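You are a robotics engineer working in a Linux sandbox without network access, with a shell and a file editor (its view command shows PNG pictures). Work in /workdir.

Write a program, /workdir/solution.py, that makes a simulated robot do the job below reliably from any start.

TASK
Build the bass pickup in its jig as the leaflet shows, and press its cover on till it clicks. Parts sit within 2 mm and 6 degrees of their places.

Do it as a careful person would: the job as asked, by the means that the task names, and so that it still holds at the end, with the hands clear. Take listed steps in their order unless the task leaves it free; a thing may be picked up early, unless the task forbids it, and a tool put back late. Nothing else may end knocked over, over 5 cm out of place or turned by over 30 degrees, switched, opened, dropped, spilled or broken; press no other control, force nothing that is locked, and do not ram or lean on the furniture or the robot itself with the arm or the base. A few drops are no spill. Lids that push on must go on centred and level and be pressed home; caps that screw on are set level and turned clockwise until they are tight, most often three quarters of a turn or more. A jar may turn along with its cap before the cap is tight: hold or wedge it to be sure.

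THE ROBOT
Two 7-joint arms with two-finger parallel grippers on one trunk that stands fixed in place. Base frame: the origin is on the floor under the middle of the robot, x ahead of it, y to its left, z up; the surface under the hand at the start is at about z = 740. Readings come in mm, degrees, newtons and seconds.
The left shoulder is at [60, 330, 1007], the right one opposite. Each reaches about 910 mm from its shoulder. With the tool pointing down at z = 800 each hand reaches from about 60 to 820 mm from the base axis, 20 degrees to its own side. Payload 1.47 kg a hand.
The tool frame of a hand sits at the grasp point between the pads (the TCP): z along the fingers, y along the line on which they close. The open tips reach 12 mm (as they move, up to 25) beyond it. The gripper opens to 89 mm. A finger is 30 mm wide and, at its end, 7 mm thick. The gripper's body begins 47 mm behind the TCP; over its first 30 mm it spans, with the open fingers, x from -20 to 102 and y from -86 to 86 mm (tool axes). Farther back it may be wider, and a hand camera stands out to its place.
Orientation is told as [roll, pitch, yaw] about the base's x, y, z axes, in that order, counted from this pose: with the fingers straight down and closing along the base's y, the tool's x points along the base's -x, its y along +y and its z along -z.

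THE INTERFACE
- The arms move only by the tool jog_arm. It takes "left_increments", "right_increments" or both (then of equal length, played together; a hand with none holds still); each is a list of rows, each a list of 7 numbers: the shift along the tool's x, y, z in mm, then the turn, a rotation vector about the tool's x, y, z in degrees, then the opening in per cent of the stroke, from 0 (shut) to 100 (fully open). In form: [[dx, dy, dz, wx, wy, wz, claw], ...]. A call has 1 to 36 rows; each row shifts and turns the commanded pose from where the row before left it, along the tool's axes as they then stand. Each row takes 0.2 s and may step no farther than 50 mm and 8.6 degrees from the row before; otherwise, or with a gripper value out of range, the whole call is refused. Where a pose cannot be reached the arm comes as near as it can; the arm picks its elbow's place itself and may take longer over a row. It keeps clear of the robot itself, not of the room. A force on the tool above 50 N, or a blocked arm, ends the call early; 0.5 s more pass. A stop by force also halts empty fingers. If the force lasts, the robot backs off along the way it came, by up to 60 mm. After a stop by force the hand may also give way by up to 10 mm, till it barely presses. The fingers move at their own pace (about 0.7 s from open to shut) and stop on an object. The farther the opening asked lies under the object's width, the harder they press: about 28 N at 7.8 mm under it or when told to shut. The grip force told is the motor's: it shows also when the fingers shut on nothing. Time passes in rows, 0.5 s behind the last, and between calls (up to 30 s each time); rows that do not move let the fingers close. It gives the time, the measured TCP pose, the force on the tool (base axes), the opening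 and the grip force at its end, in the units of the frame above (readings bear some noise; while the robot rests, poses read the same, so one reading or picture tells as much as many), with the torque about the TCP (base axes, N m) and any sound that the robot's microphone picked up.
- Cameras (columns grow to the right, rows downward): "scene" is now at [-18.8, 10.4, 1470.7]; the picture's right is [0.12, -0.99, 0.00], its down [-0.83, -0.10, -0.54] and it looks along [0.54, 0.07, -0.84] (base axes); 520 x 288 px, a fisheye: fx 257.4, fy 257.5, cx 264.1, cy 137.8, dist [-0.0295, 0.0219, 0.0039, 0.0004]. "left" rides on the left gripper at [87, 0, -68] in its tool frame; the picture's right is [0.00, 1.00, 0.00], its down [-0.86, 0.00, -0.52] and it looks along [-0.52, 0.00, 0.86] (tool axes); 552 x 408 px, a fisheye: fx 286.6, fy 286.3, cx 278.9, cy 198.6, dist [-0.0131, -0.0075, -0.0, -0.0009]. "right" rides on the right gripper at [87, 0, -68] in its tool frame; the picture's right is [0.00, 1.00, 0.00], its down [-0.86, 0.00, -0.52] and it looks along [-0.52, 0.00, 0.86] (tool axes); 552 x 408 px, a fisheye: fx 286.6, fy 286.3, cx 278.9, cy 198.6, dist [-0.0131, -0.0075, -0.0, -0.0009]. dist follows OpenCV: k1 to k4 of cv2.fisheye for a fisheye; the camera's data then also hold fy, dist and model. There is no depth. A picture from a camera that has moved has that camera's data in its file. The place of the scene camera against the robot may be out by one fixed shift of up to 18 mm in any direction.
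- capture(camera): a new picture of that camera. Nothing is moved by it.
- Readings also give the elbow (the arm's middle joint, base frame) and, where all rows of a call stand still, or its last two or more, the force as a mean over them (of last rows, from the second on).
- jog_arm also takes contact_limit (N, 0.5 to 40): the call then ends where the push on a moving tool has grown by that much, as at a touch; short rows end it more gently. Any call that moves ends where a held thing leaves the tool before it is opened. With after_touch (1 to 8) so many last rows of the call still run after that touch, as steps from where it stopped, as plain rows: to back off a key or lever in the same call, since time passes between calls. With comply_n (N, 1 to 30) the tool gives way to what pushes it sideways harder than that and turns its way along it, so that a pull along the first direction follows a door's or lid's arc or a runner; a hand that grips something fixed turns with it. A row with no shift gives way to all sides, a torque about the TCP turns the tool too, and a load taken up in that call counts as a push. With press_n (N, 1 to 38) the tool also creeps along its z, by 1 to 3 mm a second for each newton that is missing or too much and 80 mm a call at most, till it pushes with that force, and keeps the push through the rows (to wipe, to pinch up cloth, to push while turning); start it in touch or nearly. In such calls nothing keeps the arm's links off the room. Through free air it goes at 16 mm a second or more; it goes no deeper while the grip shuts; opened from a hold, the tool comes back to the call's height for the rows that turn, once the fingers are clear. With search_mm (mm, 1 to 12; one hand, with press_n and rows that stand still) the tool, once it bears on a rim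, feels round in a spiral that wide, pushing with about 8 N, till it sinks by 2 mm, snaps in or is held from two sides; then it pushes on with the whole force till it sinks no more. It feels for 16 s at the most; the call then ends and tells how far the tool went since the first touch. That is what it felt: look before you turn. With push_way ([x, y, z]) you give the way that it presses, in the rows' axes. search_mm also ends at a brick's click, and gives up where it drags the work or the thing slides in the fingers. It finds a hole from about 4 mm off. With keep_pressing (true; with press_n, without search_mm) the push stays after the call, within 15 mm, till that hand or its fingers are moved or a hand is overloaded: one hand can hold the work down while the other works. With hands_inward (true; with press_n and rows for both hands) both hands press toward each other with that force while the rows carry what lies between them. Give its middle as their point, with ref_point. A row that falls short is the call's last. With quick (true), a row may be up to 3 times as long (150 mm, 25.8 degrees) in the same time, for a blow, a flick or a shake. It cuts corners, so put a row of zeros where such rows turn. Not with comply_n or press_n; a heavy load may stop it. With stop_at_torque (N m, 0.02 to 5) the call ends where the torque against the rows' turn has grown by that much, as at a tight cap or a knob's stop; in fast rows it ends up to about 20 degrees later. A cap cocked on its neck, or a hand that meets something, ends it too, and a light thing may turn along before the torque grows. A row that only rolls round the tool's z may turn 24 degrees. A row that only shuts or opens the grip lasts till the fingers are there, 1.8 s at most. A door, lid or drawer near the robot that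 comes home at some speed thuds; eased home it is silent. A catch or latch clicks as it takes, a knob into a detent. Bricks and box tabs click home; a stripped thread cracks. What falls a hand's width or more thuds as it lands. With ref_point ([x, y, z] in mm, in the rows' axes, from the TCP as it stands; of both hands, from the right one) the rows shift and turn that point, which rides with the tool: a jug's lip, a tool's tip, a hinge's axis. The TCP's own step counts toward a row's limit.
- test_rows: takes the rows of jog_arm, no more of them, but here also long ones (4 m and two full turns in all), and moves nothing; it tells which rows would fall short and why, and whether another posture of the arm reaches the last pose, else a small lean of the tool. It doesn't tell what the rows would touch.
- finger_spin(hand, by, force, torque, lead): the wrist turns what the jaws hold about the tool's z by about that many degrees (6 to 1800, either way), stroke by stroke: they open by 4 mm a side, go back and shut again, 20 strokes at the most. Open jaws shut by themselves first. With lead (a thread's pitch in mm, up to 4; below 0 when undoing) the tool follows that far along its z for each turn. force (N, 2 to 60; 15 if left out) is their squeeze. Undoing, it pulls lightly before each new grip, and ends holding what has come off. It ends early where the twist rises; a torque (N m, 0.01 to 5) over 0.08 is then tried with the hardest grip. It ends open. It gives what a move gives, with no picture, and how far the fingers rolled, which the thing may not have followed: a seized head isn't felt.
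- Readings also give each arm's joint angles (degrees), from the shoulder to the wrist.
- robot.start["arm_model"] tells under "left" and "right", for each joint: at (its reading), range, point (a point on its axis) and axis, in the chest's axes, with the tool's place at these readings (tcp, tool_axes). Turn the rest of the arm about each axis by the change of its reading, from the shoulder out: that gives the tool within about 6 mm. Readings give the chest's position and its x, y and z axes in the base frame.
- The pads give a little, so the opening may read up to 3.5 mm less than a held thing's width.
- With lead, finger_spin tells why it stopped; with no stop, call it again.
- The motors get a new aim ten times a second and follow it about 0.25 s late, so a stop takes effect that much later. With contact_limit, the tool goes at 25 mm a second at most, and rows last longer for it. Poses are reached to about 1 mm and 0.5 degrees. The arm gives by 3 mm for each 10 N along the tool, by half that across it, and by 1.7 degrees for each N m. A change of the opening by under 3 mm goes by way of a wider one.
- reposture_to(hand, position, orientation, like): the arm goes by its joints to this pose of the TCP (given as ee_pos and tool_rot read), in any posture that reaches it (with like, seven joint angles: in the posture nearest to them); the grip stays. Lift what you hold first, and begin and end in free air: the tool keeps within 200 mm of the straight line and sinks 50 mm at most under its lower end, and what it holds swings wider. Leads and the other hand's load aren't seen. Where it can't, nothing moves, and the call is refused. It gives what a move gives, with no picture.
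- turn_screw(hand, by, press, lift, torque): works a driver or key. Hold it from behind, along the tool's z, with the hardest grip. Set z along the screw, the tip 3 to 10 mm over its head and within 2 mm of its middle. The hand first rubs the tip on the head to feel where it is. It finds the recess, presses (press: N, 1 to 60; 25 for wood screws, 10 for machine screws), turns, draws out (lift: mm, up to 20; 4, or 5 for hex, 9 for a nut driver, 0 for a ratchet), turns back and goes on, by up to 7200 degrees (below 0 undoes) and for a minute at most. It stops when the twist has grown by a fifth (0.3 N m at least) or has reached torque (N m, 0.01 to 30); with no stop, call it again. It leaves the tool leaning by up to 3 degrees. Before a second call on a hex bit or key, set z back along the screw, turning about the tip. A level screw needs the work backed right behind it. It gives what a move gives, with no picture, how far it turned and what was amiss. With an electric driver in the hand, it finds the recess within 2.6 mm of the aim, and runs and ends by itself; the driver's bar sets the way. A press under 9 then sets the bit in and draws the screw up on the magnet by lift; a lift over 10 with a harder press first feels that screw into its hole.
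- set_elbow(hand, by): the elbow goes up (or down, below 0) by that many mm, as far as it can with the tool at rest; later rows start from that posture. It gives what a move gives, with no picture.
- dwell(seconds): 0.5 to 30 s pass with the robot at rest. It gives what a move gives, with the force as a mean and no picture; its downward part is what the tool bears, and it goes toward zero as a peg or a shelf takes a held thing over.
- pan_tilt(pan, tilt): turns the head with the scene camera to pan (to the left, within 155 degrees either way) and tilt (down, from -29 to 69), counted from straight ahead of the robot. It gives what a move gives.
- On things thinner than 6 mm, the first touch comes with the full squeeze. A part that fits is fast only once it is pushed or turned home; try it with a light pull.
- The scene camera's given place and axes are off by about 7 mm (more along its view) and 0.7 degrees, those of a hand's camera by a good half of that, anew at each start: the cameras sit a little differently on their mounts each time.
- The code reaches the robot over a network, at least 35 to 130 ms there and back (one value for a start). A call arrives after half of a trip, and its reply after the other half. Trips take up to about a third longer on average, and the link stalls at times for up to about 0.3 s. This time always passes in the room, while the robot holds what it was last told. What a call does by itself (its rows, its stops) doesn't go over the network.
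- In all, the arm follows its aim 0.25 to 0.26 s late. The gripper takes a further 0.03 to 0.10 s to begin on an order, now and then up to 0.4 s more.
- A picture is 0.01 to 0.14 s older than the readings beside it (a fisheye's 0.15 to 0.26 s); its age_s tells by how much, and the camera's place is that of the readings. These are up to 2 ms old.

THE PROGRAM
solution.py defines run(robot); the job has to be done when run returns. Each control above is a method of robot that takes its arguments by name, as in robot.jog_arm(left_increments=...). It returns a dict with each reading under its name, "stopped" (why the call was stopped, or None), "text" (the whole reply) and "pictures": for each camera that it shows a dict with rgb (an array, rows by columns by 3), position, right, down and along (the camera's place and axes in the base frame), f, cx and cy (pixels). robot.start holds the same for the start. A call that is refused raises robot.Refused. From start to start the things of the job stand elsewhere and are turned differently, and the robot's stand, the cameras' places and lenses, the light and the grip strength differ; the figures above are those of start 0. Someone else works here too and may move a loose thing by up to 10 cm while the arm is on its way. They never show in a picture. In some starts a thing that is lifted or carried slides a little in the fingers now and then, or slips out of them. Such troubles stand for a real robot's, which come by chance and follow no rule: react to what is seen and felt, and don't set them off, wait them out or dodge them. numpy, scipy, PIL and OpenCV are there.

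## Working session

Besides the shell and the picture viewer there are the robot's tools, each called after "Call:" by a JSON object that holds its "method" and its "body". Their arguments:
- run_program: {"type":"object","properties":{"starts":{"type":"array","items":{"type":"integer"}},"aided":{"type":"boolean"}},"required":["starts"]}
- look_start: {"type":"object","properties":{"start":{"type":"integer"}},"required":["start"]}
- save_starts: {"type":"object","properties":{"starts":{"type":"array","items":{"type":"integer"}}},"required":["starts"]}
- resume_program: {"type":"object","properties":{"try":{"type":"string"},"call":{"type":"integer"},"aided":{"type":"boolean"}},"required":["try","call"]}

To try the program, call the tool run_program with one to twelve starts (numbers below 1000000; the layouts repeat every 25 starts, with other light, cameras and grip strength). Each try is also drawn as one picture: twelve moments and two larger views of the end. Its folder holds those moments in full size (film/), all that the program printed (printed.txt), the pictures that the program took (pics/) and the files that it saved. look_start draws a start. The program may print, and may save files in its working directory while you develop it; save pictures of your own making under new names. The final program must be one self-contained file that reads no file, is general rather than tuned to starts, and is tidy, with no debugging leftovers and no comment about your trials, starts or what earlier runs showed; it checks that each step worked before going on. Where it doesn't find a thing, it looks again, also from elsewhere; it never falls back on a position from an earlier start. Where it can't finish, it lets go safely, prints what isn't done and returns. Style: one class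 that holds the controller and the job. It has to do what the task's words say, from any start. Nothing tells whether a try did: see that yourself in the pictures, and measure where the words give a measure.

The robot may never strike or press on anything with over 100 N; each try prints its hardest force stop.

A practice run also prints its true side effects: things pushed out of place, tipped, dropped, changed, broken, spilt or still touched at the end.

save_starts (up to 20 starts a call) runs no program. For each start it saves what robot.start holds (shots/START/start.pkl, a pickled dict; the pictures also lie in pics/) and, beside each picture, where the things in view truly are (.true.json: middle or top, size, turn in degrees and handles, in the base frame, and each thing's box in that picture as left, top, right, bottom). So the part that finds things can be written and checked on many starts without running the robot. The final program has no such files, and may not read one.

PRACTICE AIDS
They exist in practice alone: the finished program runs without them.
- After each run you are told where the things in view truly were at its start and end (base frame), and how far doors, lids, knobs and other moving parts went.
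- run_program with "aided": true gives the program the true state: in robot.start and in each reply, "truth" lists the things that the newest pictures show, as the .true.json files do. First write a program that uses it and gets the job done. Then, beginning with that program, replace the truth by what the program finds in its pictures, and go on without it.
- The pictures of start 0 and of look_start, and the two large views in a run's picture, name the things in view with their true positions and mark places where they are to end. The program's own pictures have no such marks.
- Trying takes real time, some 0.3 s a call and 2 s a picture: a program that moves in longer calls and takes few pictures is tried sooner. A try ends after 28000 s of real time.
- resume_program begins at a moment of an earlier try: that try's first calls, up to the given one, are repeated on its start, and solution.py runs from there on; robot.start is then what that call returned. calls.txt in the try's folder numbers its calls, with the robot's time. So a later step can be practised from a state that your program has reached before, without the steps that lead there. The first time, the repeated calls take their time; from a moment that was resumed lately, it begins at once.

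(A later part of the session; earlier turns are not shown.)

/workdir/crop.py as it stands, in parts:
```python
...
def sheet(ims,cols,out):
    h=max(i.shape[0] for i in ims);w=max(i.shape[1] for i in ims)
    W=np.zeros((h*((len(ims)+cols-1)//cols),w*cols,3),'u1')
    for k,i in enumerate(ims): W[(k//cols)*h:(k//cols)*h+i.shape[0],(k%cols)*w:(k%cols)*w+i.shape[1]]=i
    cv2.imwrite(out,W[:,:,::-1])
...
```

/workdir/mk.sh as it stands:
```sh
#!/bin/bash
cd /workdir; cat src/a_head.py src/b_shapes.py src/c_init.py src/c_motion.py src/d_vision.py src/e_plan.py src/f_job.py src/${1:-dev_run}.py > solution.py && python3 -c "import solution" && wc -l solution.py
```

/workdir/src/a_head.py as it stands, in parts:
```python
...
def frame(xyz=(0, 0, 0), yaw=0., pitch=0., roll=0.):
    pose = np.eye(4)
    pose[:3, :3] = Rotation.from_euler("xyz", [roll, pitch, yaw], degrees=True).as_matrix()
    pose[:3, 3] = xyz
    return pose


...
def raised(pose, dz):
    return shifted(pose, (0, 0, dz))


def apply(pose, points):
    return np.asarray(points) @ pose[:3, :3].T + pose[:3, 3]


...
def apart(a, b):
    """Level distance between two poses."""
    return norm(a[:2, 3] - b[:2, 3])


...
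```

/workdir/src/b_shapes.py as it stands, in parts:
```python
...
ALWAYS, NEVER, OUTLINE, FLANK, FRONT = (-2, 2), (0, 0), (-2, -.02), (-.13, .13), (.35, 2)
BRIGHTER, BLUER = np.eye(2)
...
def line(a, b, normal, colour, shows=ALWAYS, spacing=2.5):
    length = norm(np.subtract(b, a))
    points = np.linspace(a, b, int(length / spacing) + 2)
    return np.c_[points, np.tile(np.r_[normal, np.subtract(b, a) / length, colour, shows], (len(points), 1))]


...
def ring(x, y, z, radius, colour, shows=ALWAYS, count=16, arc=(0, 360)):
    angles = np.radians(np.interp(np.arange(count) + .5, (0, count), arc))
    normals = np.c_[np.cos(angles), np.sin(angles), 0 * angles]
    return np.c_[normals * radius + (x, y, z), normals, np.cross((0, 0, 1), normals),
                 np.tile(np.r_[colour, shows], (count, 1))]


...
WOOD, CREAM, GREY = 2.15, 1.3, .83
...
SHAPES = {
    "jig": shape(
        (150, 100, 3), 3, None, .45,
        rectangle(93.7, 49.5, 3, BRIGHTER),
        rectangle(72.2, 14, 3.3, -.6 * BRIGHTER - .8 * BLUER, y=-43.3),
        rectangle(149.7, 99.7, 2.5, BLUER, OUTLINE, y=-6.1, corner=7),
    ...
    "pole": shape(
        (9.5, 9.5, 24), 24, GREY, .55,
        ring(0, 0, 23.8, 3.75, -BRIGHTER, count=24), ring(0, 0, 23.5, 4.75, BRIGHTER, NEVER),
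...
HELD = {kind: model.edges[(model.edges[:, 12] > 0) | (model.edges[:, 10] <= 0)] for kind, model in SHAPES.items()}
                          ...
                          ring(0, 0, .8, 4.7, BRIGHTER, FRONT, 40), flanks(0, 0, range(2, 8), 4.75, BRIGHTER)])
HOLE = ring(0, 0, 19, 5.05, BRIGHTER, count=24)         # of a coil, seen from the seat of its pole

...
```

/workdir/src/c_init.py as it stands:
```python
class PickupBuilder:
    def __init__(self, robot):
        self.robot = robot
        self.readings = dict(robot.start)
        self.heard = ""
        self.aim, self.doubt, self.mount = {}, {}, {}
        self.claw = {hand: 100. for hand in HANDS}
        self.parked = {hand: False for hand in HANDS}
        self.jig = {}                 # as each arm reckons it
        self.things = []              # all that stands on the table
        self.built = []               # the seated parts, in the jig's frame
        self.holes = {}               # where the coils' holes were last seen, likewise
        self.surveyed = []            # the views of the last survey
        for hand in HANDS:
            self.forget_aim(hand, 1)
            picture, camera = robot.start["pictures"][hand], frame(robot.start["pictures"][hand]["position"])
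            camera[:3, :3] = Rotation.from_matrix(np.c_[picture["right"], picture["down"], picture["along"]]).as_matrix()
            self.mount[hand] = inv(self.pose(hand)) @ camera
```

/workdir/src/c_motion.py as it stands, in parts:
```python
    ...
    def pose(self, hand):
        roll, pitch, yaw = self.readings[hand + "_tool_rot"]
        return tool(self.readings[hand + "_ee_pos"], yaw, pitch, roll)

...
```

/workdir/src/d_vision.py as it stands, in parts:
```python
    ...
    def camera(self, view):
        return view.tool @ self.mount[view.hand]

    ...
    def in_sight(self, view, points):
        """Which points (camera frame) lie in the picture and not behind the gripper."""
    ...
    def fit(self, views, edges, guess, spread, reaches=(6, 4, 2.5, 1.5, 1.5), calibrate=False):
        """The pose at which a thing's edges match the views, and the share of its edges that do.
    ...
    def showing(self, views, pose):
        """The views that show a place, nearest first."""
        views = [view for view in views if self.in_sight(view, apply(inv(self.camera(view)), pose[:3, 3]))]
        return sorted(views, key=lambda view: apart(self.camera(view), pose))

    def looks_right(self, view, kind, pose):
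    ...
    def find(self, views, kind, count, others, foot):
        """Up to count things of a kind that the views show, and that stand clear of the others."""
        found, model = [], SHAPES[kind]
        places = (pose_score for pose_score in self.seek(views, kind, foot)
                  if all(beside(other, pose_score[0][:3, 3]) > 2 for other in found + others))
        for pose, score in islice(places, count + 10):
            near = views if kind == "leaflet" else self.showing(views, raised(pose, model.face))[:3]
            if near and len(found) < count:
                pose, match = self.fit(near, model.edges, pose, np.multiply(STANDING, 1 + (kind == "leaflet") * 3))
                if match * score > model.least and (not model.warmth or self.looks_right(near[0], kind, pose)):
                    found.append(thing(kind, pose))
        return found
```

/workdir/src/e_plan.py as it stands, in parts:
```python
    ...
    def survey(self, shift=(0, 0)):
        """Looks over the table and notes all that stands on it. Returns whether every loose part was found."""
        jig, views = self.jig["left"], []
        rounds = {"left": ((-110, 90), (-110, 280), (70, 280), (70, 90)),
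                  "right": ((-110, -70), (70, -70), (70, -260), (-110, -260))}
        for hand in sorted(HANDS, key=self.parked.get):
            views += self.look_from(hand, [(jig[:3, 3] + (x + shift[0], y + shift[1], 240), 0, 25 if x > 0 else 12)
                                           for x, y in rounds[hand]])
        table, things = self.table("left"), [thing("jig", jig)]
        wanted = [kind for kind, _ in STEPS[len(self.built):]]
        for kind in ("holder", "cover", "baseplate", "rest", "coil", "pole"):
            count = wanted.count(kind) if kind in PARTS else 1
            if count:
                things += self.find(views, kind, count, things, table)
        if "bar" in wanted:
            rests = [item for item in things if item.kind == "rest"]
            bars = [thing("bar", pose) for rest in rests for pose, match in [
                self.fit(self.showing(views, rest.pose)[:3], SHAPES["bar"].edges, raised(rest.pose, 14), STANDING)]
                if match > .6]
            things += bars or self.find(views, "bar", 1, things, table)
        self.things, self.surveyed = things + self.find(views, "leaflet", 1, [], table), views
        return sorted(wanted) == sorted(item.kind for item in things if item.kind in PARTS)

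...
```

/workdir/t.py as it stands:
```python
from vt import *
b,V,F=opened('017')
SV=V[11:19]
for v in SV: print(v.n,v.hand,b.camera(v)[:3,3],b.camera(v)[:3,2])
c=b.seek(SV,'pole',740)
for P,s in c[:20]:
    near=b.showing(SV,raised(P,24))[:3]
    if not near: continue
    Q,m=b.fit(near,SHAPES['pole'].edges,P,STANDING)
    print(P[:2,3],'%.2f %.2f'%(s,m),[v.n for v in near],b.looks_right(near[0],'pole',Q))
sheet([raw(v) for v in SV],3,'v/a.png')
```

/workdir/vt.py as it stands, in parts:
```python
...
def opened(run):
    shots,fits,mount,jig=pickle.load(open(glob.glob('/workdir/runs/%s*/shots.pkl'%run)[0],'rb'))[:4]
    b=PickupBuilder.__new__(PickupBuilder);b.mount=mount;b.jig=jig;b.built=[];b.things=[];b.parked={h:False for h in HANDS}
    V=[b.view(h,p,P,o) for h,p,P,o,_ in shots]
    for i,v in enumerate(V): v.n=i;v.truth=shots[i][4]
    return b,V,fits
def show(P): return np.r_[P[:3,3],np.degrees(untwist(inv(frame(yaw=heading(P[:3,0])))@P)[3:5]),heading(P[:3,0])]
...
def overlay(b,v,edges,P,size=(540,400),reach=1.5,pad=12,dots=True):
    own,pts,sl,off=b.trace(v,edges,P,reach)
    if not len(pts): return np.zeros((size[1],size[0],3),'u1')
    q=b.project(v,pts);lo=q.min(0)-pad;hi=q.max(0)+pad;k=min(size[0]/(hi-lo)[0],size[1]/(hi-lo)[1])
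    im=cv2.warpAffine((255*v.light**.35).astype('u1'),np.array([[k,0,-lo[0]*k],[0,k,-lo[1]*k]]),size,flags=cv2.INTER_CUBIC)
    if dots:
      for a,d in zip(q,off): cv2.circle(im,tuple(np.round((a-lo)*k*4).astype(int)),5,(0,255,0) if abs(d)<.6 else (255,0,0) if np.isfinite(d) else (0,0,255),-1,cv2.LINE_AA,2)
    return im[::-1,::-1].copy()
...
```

View /workdir/v/a.png

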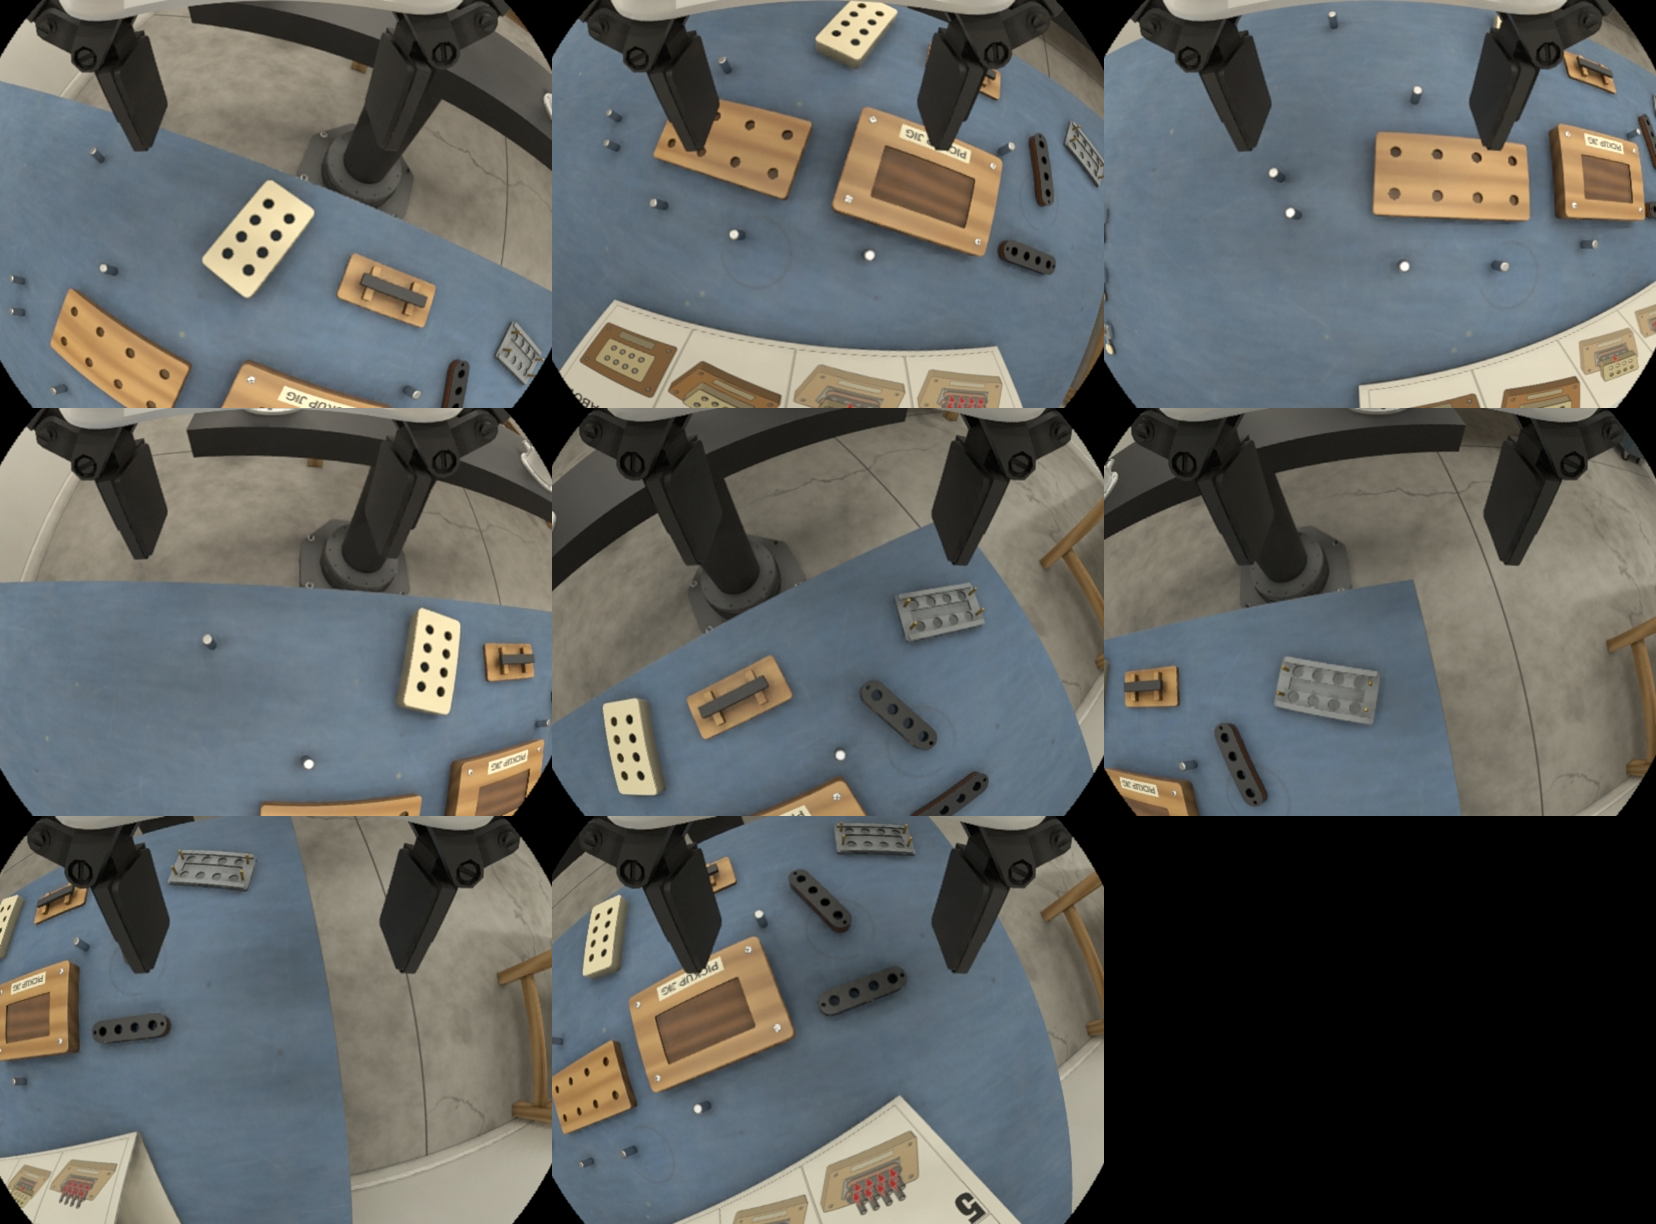

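```bash
cd /workdir; python3 - <<'E'
import re
p='src/d_vision.py';s=open(p).read()
s=s.replace('''        """The views that show a place, nearest first."""
        views = [view for view in views if self.in_sight(view, apply(inv(self.camera(view)), pose[:3, 3]))]
        return sorted(views, key=lambda view: apart(self.camera(view), pose))
''','''        """The views that show a place best."""
        views = [view for view in views if self.in_sight(view, apply(inv(self.camera(view)), pose[:3, 3]))]
        views.sort(key=lambda view: apart(self.camera(view), pose))
        return views[:1] + [view for view in views[1:3] if apart(self.camera(view), pose) < 200]
''')
s=s.replace("self.showing(views, raised(pose, model.face))[:3]","self.showing(views, raised(pose, model.face))")
open(p,'w').write(s)
p='src/e_plan.py';s=open(p).read()
s=s.replace("self.showing(views, rest.pose)[:3]","self.showing(views, rest.pose)")
open(p,'w').write(s)
p='src/b_shapes.py';s=open(p).read()
s=s.replace("(9.5, 9.5, 24), 24, GREY, .55,","(9.5, 9.5, 24), 24, GREY, .48,")
open(p,'w').write(s)
E
./mk.sh; python3 t.py | tail -20 | head -10
```

```text
869 solution.py
[746.38 -71.49] 0.97 0.84 [12, 18] True
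[ 506.38 -359.49] 0.96 0.98 [14] True
[ 765.88 -275.49] 0.96 0.72 [13, 12] True
[ 690.88 -393.99] 0.96 1.00 [13] True
[ 725.38 -374.49] 0.95 0.93 [13] True
[ 606.88 -267.99] 0.95 0.62 [14, 13, 11] True
[ 765.88 -185.49] 0.93 0.74 [12, 13] True
[599.38  44.01] 0.93 0.81 [15, 18, 11] True
[ 707.38 -102.99] 0.89 0.37 [12, 18] False
[630.88  23.01] 0.85 0.25 [15, 18, 12] False
```

Call:
{"method": "run_program", "body": {"starts": [26], "aided": true}}

```text
start 26: the program ran to its end; ended at 212 s after 144 calls; force stops 0; side effects: bp magnet is still touched; picture: runs/018_start26/film.png
truly, at the start (base frame, mm): pickup baseplate middle [536.0, 199.0, 750.0], turned -108.0 degrees; ferrite bar middle [515.0, -15.0, 757.0], turned -90.0 degrees; wound coil middle [599.0, 104.0, 746.0], turned 18.0 degrees; wound coil middle [702.0, 105.0, 746.0], turned -91.0 degrees; pole piece middle [691.0, -394.0, 752.0], turned -159.0 degrees; pole piece middle [726.0, -375.0, 752.0], turned -150.0 degrees; pole piece middle [766.0, -276.0, 752.0], turned 74.0 degrees; pole piece middle [606.0, -268.0, 752.0], turned -78.0 degrees; pole piece middle [600.0, 43.0, 752.0], turned 117.0 degrees; pole piece middle [766.0, -186.0, 752.0], turned -128.0 degrees; pole piece middle [747.0, -72.0, 752.0], turned -82.0 degrees; pole piece middle [505.0, -360.0, 752.0], turned -45.0 degrees; pickup cover middle [515.0, -147.0, 750.0], turned -14.0 degrees; magnet rest middle [515.0, -15.0, 747.0], turned -90.0 degrees; pole holder middle [685.0, -230.0, 747.0], turned -90.0 degrees
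truly, at the end (base frame, mm): pickup baseplate middle [675.0, -39.0, 770.0], turned -90.0 degrees; ferrite bar middle [675.0, -40.0, 773.0], turned -91.0 degrees; wound coil middle [599.0, 104.0, 746.0], turned 18.0 degrees; wound coil middle [702.0, 105.0, 746.0], turned -91.0 degrees; pole piece middle [691.0, -394.0, 752.0], turned -159.0 degrees; pole piece middle [726.0, -375.0, 752.0], turned -150.0 degrees; pole piece middle [766.0, -276.0, 752.0], turned 74.0 degrees; pole piece middle [606.0, -268.0, 752.0], turned -78.0 degrees; pole piece middle [600.0, 43.0, 752.0], turned 117.0 degrees; pole piece middle [766.0, -186.0, 752.0], turned -128.0 degrees; pole piece middle [747.0, -72.0, 752.0], turned -82.0 degrees; pole piece middle [505.0, -360.0, 752.0], turned -45.0 degrees; pickup cover middle [515.0, -147.0, 750.0], turned -14.0 degrees; magnet rest middle [515.0, -15.0, 747.0], turned -90.0 degrees; pole holder middle [685.0, -230.0, 747.0], turned -90.0 degrees; leaflet middle [940.0, -86.0, 873.0], turned -78.0 degrees
EXC Setback('the bar does not show in the fingers')
built 1 robot time 212.2 real 145
```

```bash
cd /workdir; tail -22 runs/018_start26/log.txt | head -8| cut -c1-220; cat > t.py <<'E'
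from vt import *
ims=[]
for r in('017','018'):
    b,V,F=opened(r)
    for f in F:
        if 'bar' in f[0] and len(f[1])==1:
            v=V[f[1][0]];e=HELD['bar'] if f[0][0]!='T' else SHAPES['bar'].edges
            ims.append(overlay(b,v,e,f[3],size=(400,400)))
sheet(ims,4,'v/a.png')
E
python3 t.py
```

```text
 212.2 Traceback (most recent call last):
  File "solution.py", line 865, in run
    try: b.build()
         ~~~~~~~^^
  File "solution.py", line 804, in build
    self.step()
    ~~~~~~~~~^^
  File "solution.py", line 792, in step
```

View /workdir/v/a.png

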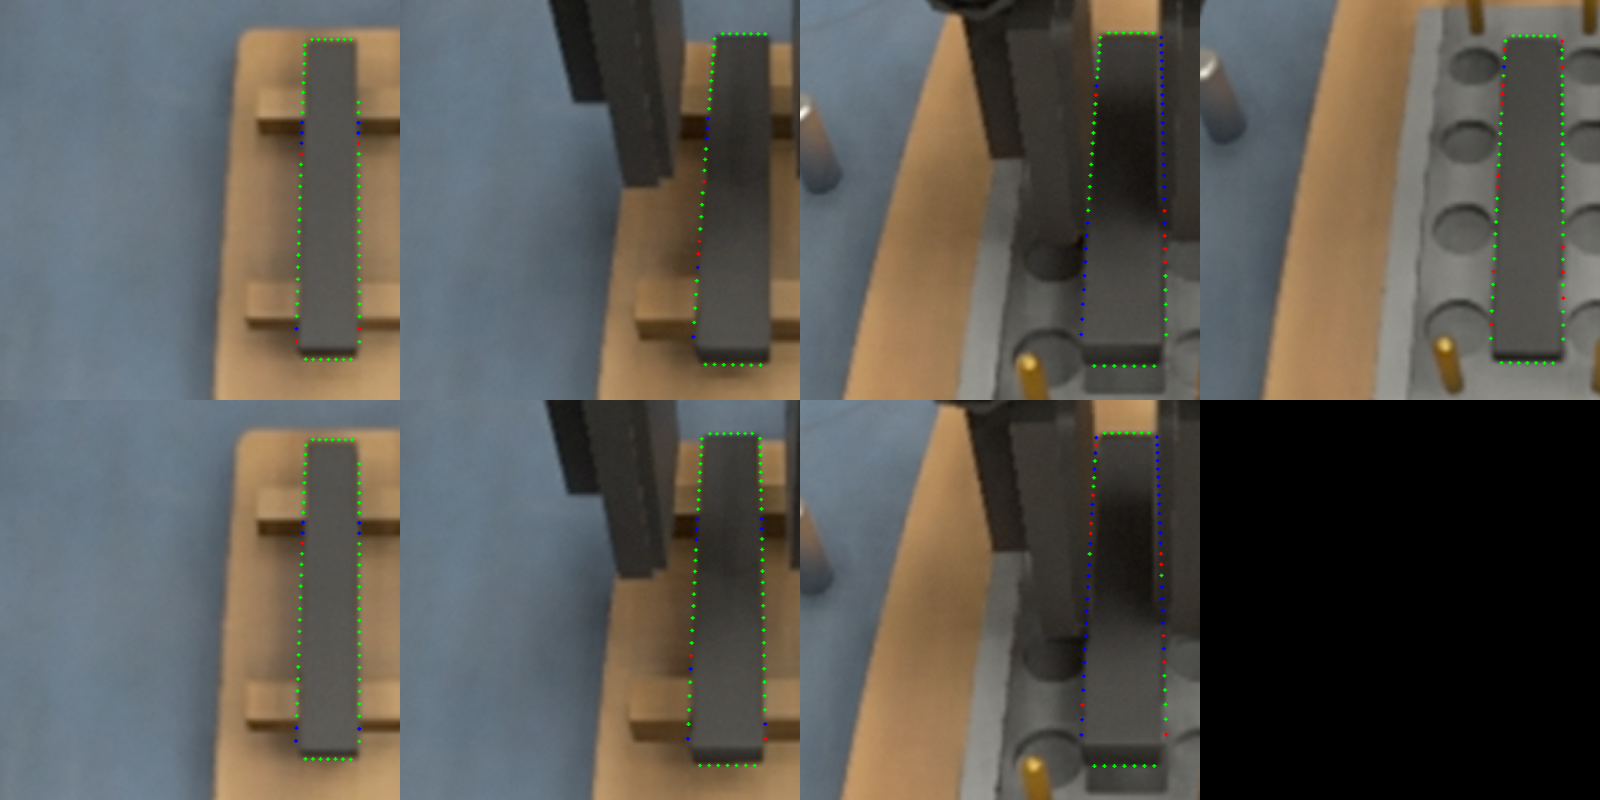

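```bash
cd /workdir; python3 - <<'E'
p='src/b_shapes.py';s=open(p).read()
s=s.replace('''HOLE = ring(''','''HELD["bar"] = np.vstack([line((s * 34, -4, z), (s * 34, 4, z), (s, 0, 0), colour, shows, .8) for s in (-1, 1)
                         for z, colour, shows in ((6, BRIGHTER, OUTLINE), (6, -BRIGHTER, FRONT), (.3, BRIGHTER, FRONT))])
HOLE = ring(''')
open(p,'w').write(s)
E
cat > t.py <<'E'
from vt import *
ims=[]
for r in('017','018'):
    b,V,F=opened(r)
    f=[f for f in F if f[0]=='H:bar'][0]
    v=V[f[1][0]];e=HELD['bar']
    for d in (0,2,-2):
        P,q=b.fit([v],e,f[2]@frame((d,0,0)),(1.5,.3,.6,1,3,.5))
        print(show(P),q,show(f[2]))
    ims.append(overlay(b,v,e,P,size=(400,400)))
sheet(ims,4,'v/a.png')
E
python3 t.py; ./mk.sh
```

```text
[676.05 -39.15 770.95   0.02  -0.04 -89.62] 1.0 [676.05 -38.88 770.83   0.1    0.1  -89.65]
[676.05 -39.33 770.76   0.03  -0.19 -89.62] 1.0 [676.05 -38.88 770.83   0.1    0.1  -89.65]
[676.05 -38.97 771.15   0.02   0.1  -89.62] 1.0 [676.05 -38.88 770.83   0.1    0.1  -89.65]
[675.11 -39.43 771.11   0.14   0.05 -90.81] 1.0 [675.11 -39.63 771.1    0.     0.   -90.77]
[675.11 -39.61 770.91   0.13  -0.1  -90.81] 1.0 [675.11 -39.63 771.1    0.     0.   -90.77]
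[675.11 -39.25 771.31   0.14   0.19 -90.81] 1.0 [675.11 -39.63 771.1    0.     0.   -90.77]
871 solution.py
```

Call:
{"method": "run_program", "body": {"starts": [26], "aided": true}}

```text
start 26: the program ran to its end; ended at 698 s after 476 calls; force stops 0; side effects: none; picture: runs/019_start26/film.png
truly, at the start (base frame, mm): pickup baseplate middle [536.0, 199.0, 750.0], turned -108.0 degrees; ferrite bar middle [515.0, -15.0, 757.0], turned -90.0 degrees; wound coil middle [599.0, 104.0, 746.0], turned 18.0 degrees; wound coil middle [702.0, 105.0, 746.0], turned -91.0 degrees; pole piece middle [691.0, -394.0, 752.0], turned -159.0 degrees; pole piece middle [726.0, -375.0, 752.0], turned -150.0 degrees; pole piece middle [766.0, -276.0, 752.0], turned 74.0 degrees; pole piece middle [606.0, -268.0, 752.0], turned -78.0 degrees; pole piece middle [600.0, 43.0, 752.0], turned 117.0 degrees; pole piece middle [766.0, -186.0, 752.0], turned -128.0 degrees; pole piece middle [747.0, -72.0, 752.0], turned -82.0 degrees; pole piece middle [505.0, -360.0, 752.0], turned -45.0 degrees; pickup cover middle [515.0, -147.0, 750.0], turned -14.0 degrees; magnet rest middle [515.0, -15.0, 747.0], turned -90.0 degrees; pole holder middle [685.0, -230.0, 747.0], turned -90.0 degrees
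truly, at the end (base frame, mm): pickup baseplate middle [675.0, -39.0, 769.0], turned -90.0 degrees; ferrite bar middle [675.0, -40.0, 764.0], turned -90.0 degrees; wound coil middle [687.0, -39.0, 773.0], turned 90.0 degrees; wound coil middle [664.0, -40.0, 773.0], turned -90.0 degrees; pole piece middle [664.0, -11.0, 773.0], turned 124.0 degrees; pole piece middle [664.0, -30.0, 773.0], turned -147.0 degrees; pole piece middle [664.0, -68.0, 773.0], turned -78.0 degrees; pickup cover middle [675.0, -39.0, 773.0], turned 90.0 degrees; pole holder middle [685.0, -230.0, 747.0], turned -90.0 degrees
clicked True
built 13 robot time 697.8 real 471
```

```bash
cd /workdir; grep -n "take <item=<kind=pole" runs/019_start26/log.txt | head -1; sed -n '/take <item=<kind=pole/,$p' runs/019_start26/log.txt | grep -v "see_held\|-> take\|^.......inspect" | cut -c1-200
```

```text
66: 313.4 take <item=<kind=pole pose=[ 505.44 -359.9   740.03   -0.01    0.     -0.04]> hand=right held=[ -0.     0.    41.94 180.     0.   180.  ] pose=[ 505.44 -359.9   781.97  179.99    0.     -0.04] direct=True cost=4.09>
 313.4 take <item=<kind=pole pose=[ 505.44 -359.9   740.03   -0.01    0.     -0.04]> hand=right held=[ -0.     0.    41.94 180.     0.   180.  ] pose=[ 505.44 -359.9   781.97  179.99    0.     -0.04] 
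 327.2     fit T:pole [35] [ 505.46 -359.84  740.01   -0.01    0.01   -0.12] q 0.95 d [ 0.03  0.06 -0.02 -0.    0.01 -0.08] [[505.00, -360.00], 740.00, -45.00, 0]
 330.2     fit T:pole [36] [ 504.92 -359.91  739.99   -0.02    0.02   -0.21] q 0.81 d [-0.54 -0.07 -0.02 -0.01  0.   -0.09] [[505.00, -360.00], 740.00, -45.00, 0]
 333.9     feel False at [ 504.9 -359.3  782. ] miss [-0.02  0.61  0.08] F [0.10, 0.40, 0.30]
 336.7 insert right pole [-28.55  10.8    2.     0.     0.     0.  ] [   0.3     0.     41.91  180.     -0.   -179.79]
 344.8     fit H:pole [37] [704.68 -99.65 791.61  -0.     2.01 179.79] q 0.78 d [-0.16  0.25  0.12 -0.    2.01  0.  ] [[705.00, -100.00], 791.00, -45.00, 1]
 351.9     feel False at [686.2 -10.6 811.8] miss [-0.76  0.39 -0.03] F [0.70, 0.20, -0.30]
 358.7     fit S:pole [38] [685.86 -10.95 761.73  -0.    -0.02 -90.12] q 0.83 d [-0.3  -0.02  0.3   0.   -0.01 -0.  ] [[686.00, -11.00], 761.00, -43.00, 0]
 358.7  -> inspect [-28.85  10.78   2.3    0.    -0.01  -0.  ]
 358.7 take <item=<kind=pole pose=[ 725.15 -374.94  740.03   -0.     -0.     -0.02]> hand=right held=[ -0.     0.    41.94 180.     0.   180.  ] pose=[ 725.15 -374.93  781.96  180.     -0.     -0.02] 
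 370.0     fit T:pole [39] [ 725.27 -374.69  740.     -0.01    0.     -0.13] q 0.91 d [ 0.12  0.25 -0.03 -0.    0.   -0.11] [[726.00, -375.00], 740.00, -150.00, 0]
 373.0     fit T:pole [40] [ 725.19 -375.02  740.01   -0.01   -0.     -0.21] q 0.91 d [-0.08 -0.34  0.01 -0.   -0.   -0.08] [[726.00, -375.00], 740.00, -150.00, 0]
 376.6     feel False at [ 725.4 -374.8  782.2] miss [0.21 0.22 0.25] F [0.20, 0.00, 0.20]
 379.3 insert right pole [-9.55 10.84  2.    0.    0.    0.  ] [  0.04   0.    41.99 179.8   -0.   179.91]
 387.2     fit H:pole [41] [704.15 -98.88 791.91   0.09   1.74 179.8 ] q 0.90 d [0.04 0.04 0.09 0.09 1.74 0.  ] [[704.00, -99.00], 792.00, -150.00, 1]
 394.1     feel False at [687.9 -29.9 812.3] miss [0.6  0.23 0.51] F [-0.30, -0.70, -0.20]
 400.9     fit S:pole [42] [685.88 -29.89 760.45  -0.    -0.02 -90.12] q 0.75 d [-0.36  0.   -0.98 -0.   -0.02  0.  ] [[687.00, -30.00], 761.00, -143.00, 0]
 400.9  -> inspect [-9.9  10.84  1.02 -0.   -0.02  0.  ]
 400.9 take <item=<kind=pole pose=[ 690.28 -394.11  740.02   -0.     -0.     -0.08]> hand=right held=[ -0.     0.    41.94 180.     0.   180.  ] pose=[ 690.28 -394.11  781.96  180.     -0.     -0.08] 
 413.1     fit T:pole [43] [ 690.64 -393.93  740.01   -0.01    0.     -0.21] q 0.93 d [ 0.36  0.18 -0.01 -0.    0.01 -0.13] [[691.00, -394.00], 740.00, -159.00, 0]
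 416.1     fit T:pole [44] [ 690.37 -394.15  740.09   -0.01   -0.     -0.08] q 0.91 d [-0.27 -0.23  0.08  0.   -0.01  0.14] [[691.00, -394.00], 740.00, -159.00, 0]
 419.7     feel False at [ 690.7 -394.2  781.1] miss [ 0.33 -0.05 -0.93] F [-0.70, -0.70, 0.20]
 422.4 insert right pole [ 9.45 10.88  2.    0.    0.    0.  ] [  -0.5     0.     42.11 -179.9     0.   -179.92]
 430.6     fit H:pole [45] [703.92 -99.77 791.77  -0.36   1.67 179.92] q 0.88 d [-0.05 -0.09  0.08 -0.26  1.67 -0.  ] [[704.00, -100.00], 792.00, -159.00, 1]
 437.1     feel False at [687.9 -48.9 812.2] miss [0.41 0.32 0.49] F [-0.10, 0.20, -0.30]
 444.0     fit S:pole [46] [685.89 -49.14 760.6   -0.    -0.01 -90.12] q 0.92 d [-0.11  0.01 -0.83 -0.   -0.01  0.  ] [[687.00, -49.00], 761.00, -162.00, 0]
 444.0  -> inspect [ 9.34 10.89  1.17 -0.   -0.01  0.  ]
 444.0 take <item=<kind=pole pose=[ 605.99 -267.86  740.57   -0.     -0.      0.14]> hand=right held=[ -0.     0.    41.94 180.     0.   180.  ] pose=[ 605.98 -267.86  782.51  180.     -0.      0.14] 
 454.9     fit T:pole [47] [ 606.26 -268.05  740.53   -0.01    0.      0.04] q 0.88 d [ 0.27 -0.19 -0.05 -0.    0.01 -0.11] [[606.00, -268.00], 740.00, -78.00, 0]
 458.1     fit T:pole [48] [ 606.13 -268.07  740.52   -0.01   -0.      0.09] q 0.86 d [-0.14 -0.01 -0.    0.   -0.    0.05] [[606.00, -268.00], 740.00, -78.00, 0]
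 461.7     feel False at [ 605.6 -267.8  782.8] miss [-0.53  0.27  0.34] F [-0.40, -0.70, 0.20]
 464.4 insert right pole [28.45 10.92  2.    0.    0.    0.  ] [   0.38    0.     42.48 -179.9     0.   -179.89]
 472.1     fit H:pole [49] [ 703.69  -99.76  792.01    0.07    1.06 -179.9 ] q 0.85 d [0.13 0.13 0.09 0.07 1.06 0.  ] [[704.00, -100.00], 791.00, -78.00, 1]
 478.6     feel False at [687.  -68.  811.6] miss [0.73 0.23 0.04] F [-0.30, -0.30, -0.20]
 485.6     fit S:pole [50] [685.88 -67.98 760.93  -0.    -0.02 -90.12] q 0.88 d [-0.26  0.   -0.51 -0.   -0.01  0.  ] [[686.00, -68.00], 761.00, -81.00, 0]
 485.6  -> inspect [28.19 10.92  1.49 -0.   -0.01  0.  ]
 485.6 take <item=<kind=pole pose=[600.29  43.76 740.29   0.    -0.01  -0.2 ]> hand=right held=[ -0.     0.    41.94 180.     0.   180.  ] pose=[ 600.29   43.76  782.23 -180.     -0.    -15.2 ] direct
 495.2     fit T:pole [51] [600.33  43.81 740.27   0.    -0.01  -0.05] q 1.00 d [ 0.03  0.05 -0.02  0.   -0.    0.14] [[600.00, 43.00], 740.00, 117.00, 0]
 498.1     fit T:pole [52] [600.12  43.65 740.33   0.    -0.02  -0.11] q 0.86 d [-0.2  -0.15  0.06 -0.   -0.01 -0.05] [[600.00, 43.00], 740.00, 117.00, 0]
 502.6     feel False at [600.5  43.6 782.6] miss [ 0.38 -0.05  0.34] F [-0.10, -0.30, -0.70]
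 505.2 insert right pole [-28.29 -11.73   2.     0.     0.     0.  ] [ -0.38   0.    42.37 179.9   -0.   179.81]
 512.5     fit H:pole [53] [703.56 -99.33 791.41   0.08   1.49 179.59] q 0.90 d [ 0.08 -0.02  0.09 -0.02  1.59 -0.  ] [[704.00, -99.00], 791.00, 131.00, 0]
 519.6     feel False at [665.4 -11.1 812.1] miss [0.43 0.29 0.38] F [0.10, 0.70, 0.00]
 526.5     fit S:pole [54] [663.35 -11.12 760.79  -0.    -0.02 -90.12] q 1.00 d [-0.34  0.   -0.64 -0.   -0.02  0.  ] [[664.00, -11.00], 761.00, 123.00, 0]
 526.5  -> inspect [-28.63 -11.73   1.36  -0.    -0.02   0.  ]
 526.5 take <item=<kind=pole pose=[ 765.64 -185.67  740.22   -0.     -0.     -0.  ]> hand=right held=[ -2.95   0.    41.68 179.32   0.   180.  ] pose=[ 761.46 -186.79  781.78  179.31   -0.     15.  ] 
 534.7     fit T:pole [55] [ 765.93 -185.76  740.2    -0.01   -0.     -0.09] q 0.98 d [ 0.29 -0.08 -0.02 -0.01  0.   -0.09] [[766.00, -186.00], 740.00, -128.00, 0]
 537.7     fit T:pole [56] [ 765.71 -185.8   740.16   -0.02    0.     -0.21] q 0.63 d [-0.22 -0.04 -0.04 -0.01  0.   -0.12] [[766.00, -186.00], 740.00, -128.00, 0]
 541.5     feel False at [ 761.7 -186.5  781.7] miss [ 0.17  0.4  -0.02] F [-0.10, 0.40, 0.80]
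 544.4 insert right pole [ -9.29 -11.61   2.     0.     0.     0.  ] [  -2.99    0.     41.44 -179.26    0.01  179.83]
 551.6     fit H:pole [57] [ 692.92  -99.81  791.88    0.21    1.17 -179.93] q 0.83 d [0.13 0.1  0.01 0.11 1.07 0.  ] [[694.00, -100.00], 792.00, -143.00, 1]
 558.3     feel False at [660.3 -30.3 813. ] miss [ 0.14  0.19 -0.06] F [-0.20, 0.70, -0.30]
 565.0     fit S:pole [58] [663.4  -30.47 761.62   0.    -0.01 -90.12] q 0.83 d [ 0.01 -0.03  0.19  0.    0.    0.  ] [[664.00, -30.00], 761.00, -147.00, 0]
 565.0  -> inspect [ -9.28 -11.64   2.19   0.     0.     0.  ]
 565.0 take <item=<kind=pole pose=[ 765.63 -276.34  740.22   -0.     -0.01   -0.01]> hand=right held=[ -2.95   0.    41.68 179.32   0.   180.  ] pose=[ 761.3  -276.34  781.77  179.31   -0.     -0.01] 
 573.3     fit T:pole [59] [ 765.89 -276.18  740.19   -0.     -0.01    0.09] q 0.86 d [ 0.26  0.15 -0.02 -0.   -0.    0.1 ] [[766.00, -276.00], 740.00, 74.00, 0]
 576.2     fit T:pole [60] [ 765.78 -276.42  740.15   -0.01   -0.      0.04] q 0.60 d [-0.11 -0.24 -0.04 -0.    0.   -0.05] [[766.00, -276.00], 740.00, 74.00, 0]
 580.3     feel False at [ 761.3 -276.8  780.9] miss [-0.15 -0.38 -0.81] F [-0.60, 0.50, 0.10]
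 582.9 insert right pole [  9.71 -11.48   2.     0.     0.     0.  ] [ -2.84   0.    41.89 179.19   0.02 179.84]
 590.8     fit H:pole [61] [ 692.15  -99.43  792.14   -0.35    1.14 -179.96] q 0.80 d [ 0.33 -0.45 -0.01 -0.35  1.14 -0.  ] [[693.00, -99.00], 792.00, 74.00, 2]
 597.2     feel False at [660.3 -49.4 813.6] miss [0.1  0.16 0.53] F [-0.50, -0.60, -0.60]
 603.9     fit S:pole [62] [663.51 -49.52 761.11  -0.    -0.   -90.12] q 0.79 d [ 0.07 -0.01 -0.32  0.    0.    0.  ] [[664.00, -50.00], 761.00, 82.00, 0]
 603.9  -> inspect [  9.78 -11.49   1.68   0.     0.     0.  ]
 603.9 take <item=<kind=pole pose=[746.28 -71.34 740.06  -0.    -0.01  -0.18]> hand=right held=[ -2.95   0.    41.68 179.32   0.   180.  ] pose=[741.94 -71.32 781.61 179.31  -0.    -0.17] direct=True 
 611.0     fit T:pole [63] [746.36 -71.49 740.04  -0.    -0.01  -0.13] q 0.88 d [ 0.08 -0.15 -0.02 -0.   -0.    0.04] [[747.00, -72.00], 740.00, -82.00, 0]
 614.0     fit T:pole [64] [746.35 -71.73 740.03  -0.01  -0.01  -0.32] q 0.63 d [-0.01 -0.24 -0.   -0.01 -0.   -0.18] [[747.00, -72.00], 740.00, -82.00, 0]
 618.0     feel False at [741.8 -71.6 780.9] miss [-0.22  0.11 -0.69] F [0.20, 0.50, 0.30]
 620.9 insert right pole [ 28.71 -11.35   2.     0.     0.     0.  ] [  -3.      0.     41.8   179.21    0.01 -179.9 ]
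 627.6     fit H:pole [65] [692.52 -99.28 791.76  -0.1    1.34 179.68] q 0.80 d [ 0.23 -0.21  0.03 -0.1   1.34 -0.  ] [[693.00, -99.00], 792.00, -82.00, 1]
 633.9     feel False at [661.1 -68.2 812.9] miss [ 0.74  0.32 -0.17] F [-0.60, 0.40, 0.30]
 640.7     fit S:pole [66] [663.61 -68.5  760.71  -0.    -0.   -90.12] q 0.83 d [ 0.04  0.   -0.72 -0.    0.   -0.  ] [[664.00, -68.00], 761.00, -77.00, 0]
 640.7  -> inspect [ 28.75 -11.35   1.28  -0.     0.    -0.  ]
 640.7 take <item=<kind=cover pose=[ 515.4  -146.36  740.5    -0.01   -0.01  165.78]> hand=right held=[ -0.     0.    32.24 180.     0.   180.  ] pose=[ 515.4  -146.37  772.74 -179.99    0.    -14.22]
 647.9     fit T:cover [67] [ 515.85 -146.63  740.86   -0.01   -0.03  165.72] q 1.00 d [-0.5   0.15  0.36  0.   -0.03 -0.06] [[515.00, -147.00], 740.00, -14.00, 0]
 651.1     fit T:cover [68] [ 516.08 -146.75  741.17   -0.03   -0.07  165.64] q 1.00 d [-0.25  0.06  0.32 -0.02 -0.03 -0.07] [[515.00, -147.00], 740.00, -14.00, 0]
 655.6     feel False at [ 515.9 -147.   773.3] miss [-0.18 -0.25 -0.11] F [0.10, -0.90, -0.40]
 658.2 insert right cover [-0.01 -0.27  5.    0.    0.    0.14] [   0.37    0.     31.93 -180.     -0.    179.96]
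 668.4     fit H:cover [69] [674.78 -40.02 791.67  -0.22  -0.28 -90.28] q 0.95 d [ 0.53  0.09 -0.2  -0.02 -0.28 -0.02] [[675.00, -41.00], 791.00, 90.00, 0]
 676.7     feel False at [675.  -39.3 797.1] miss [0.36 0.39 1.54] F [-0.70, 0.30, 1.90]
 684.7     fit H:cover [70] [674.73 -39.05 765.14  -0.29  -0.11 -90.01] q 1.00 d [-0.71 -0.01  0.71 -0.28 -0.11 -0.03] [[675.00, -40.00], 764.00, 90.00, 0]
 684.7  -> inspect [-0.72 -0.29  5.71 -0.28 -0.11  0.11]
 684.7 press_cover
 688.6     feel False at [675.  -39.1 807.9] miss [ 0.26 -0.06  1.48] F [-0.60, -0.70, 1.90]
 690.5   !! jog_arm None snap [] [right, [675.70, -38.90, 806.70], 37.50]
 693.1  -> press_cover True
```

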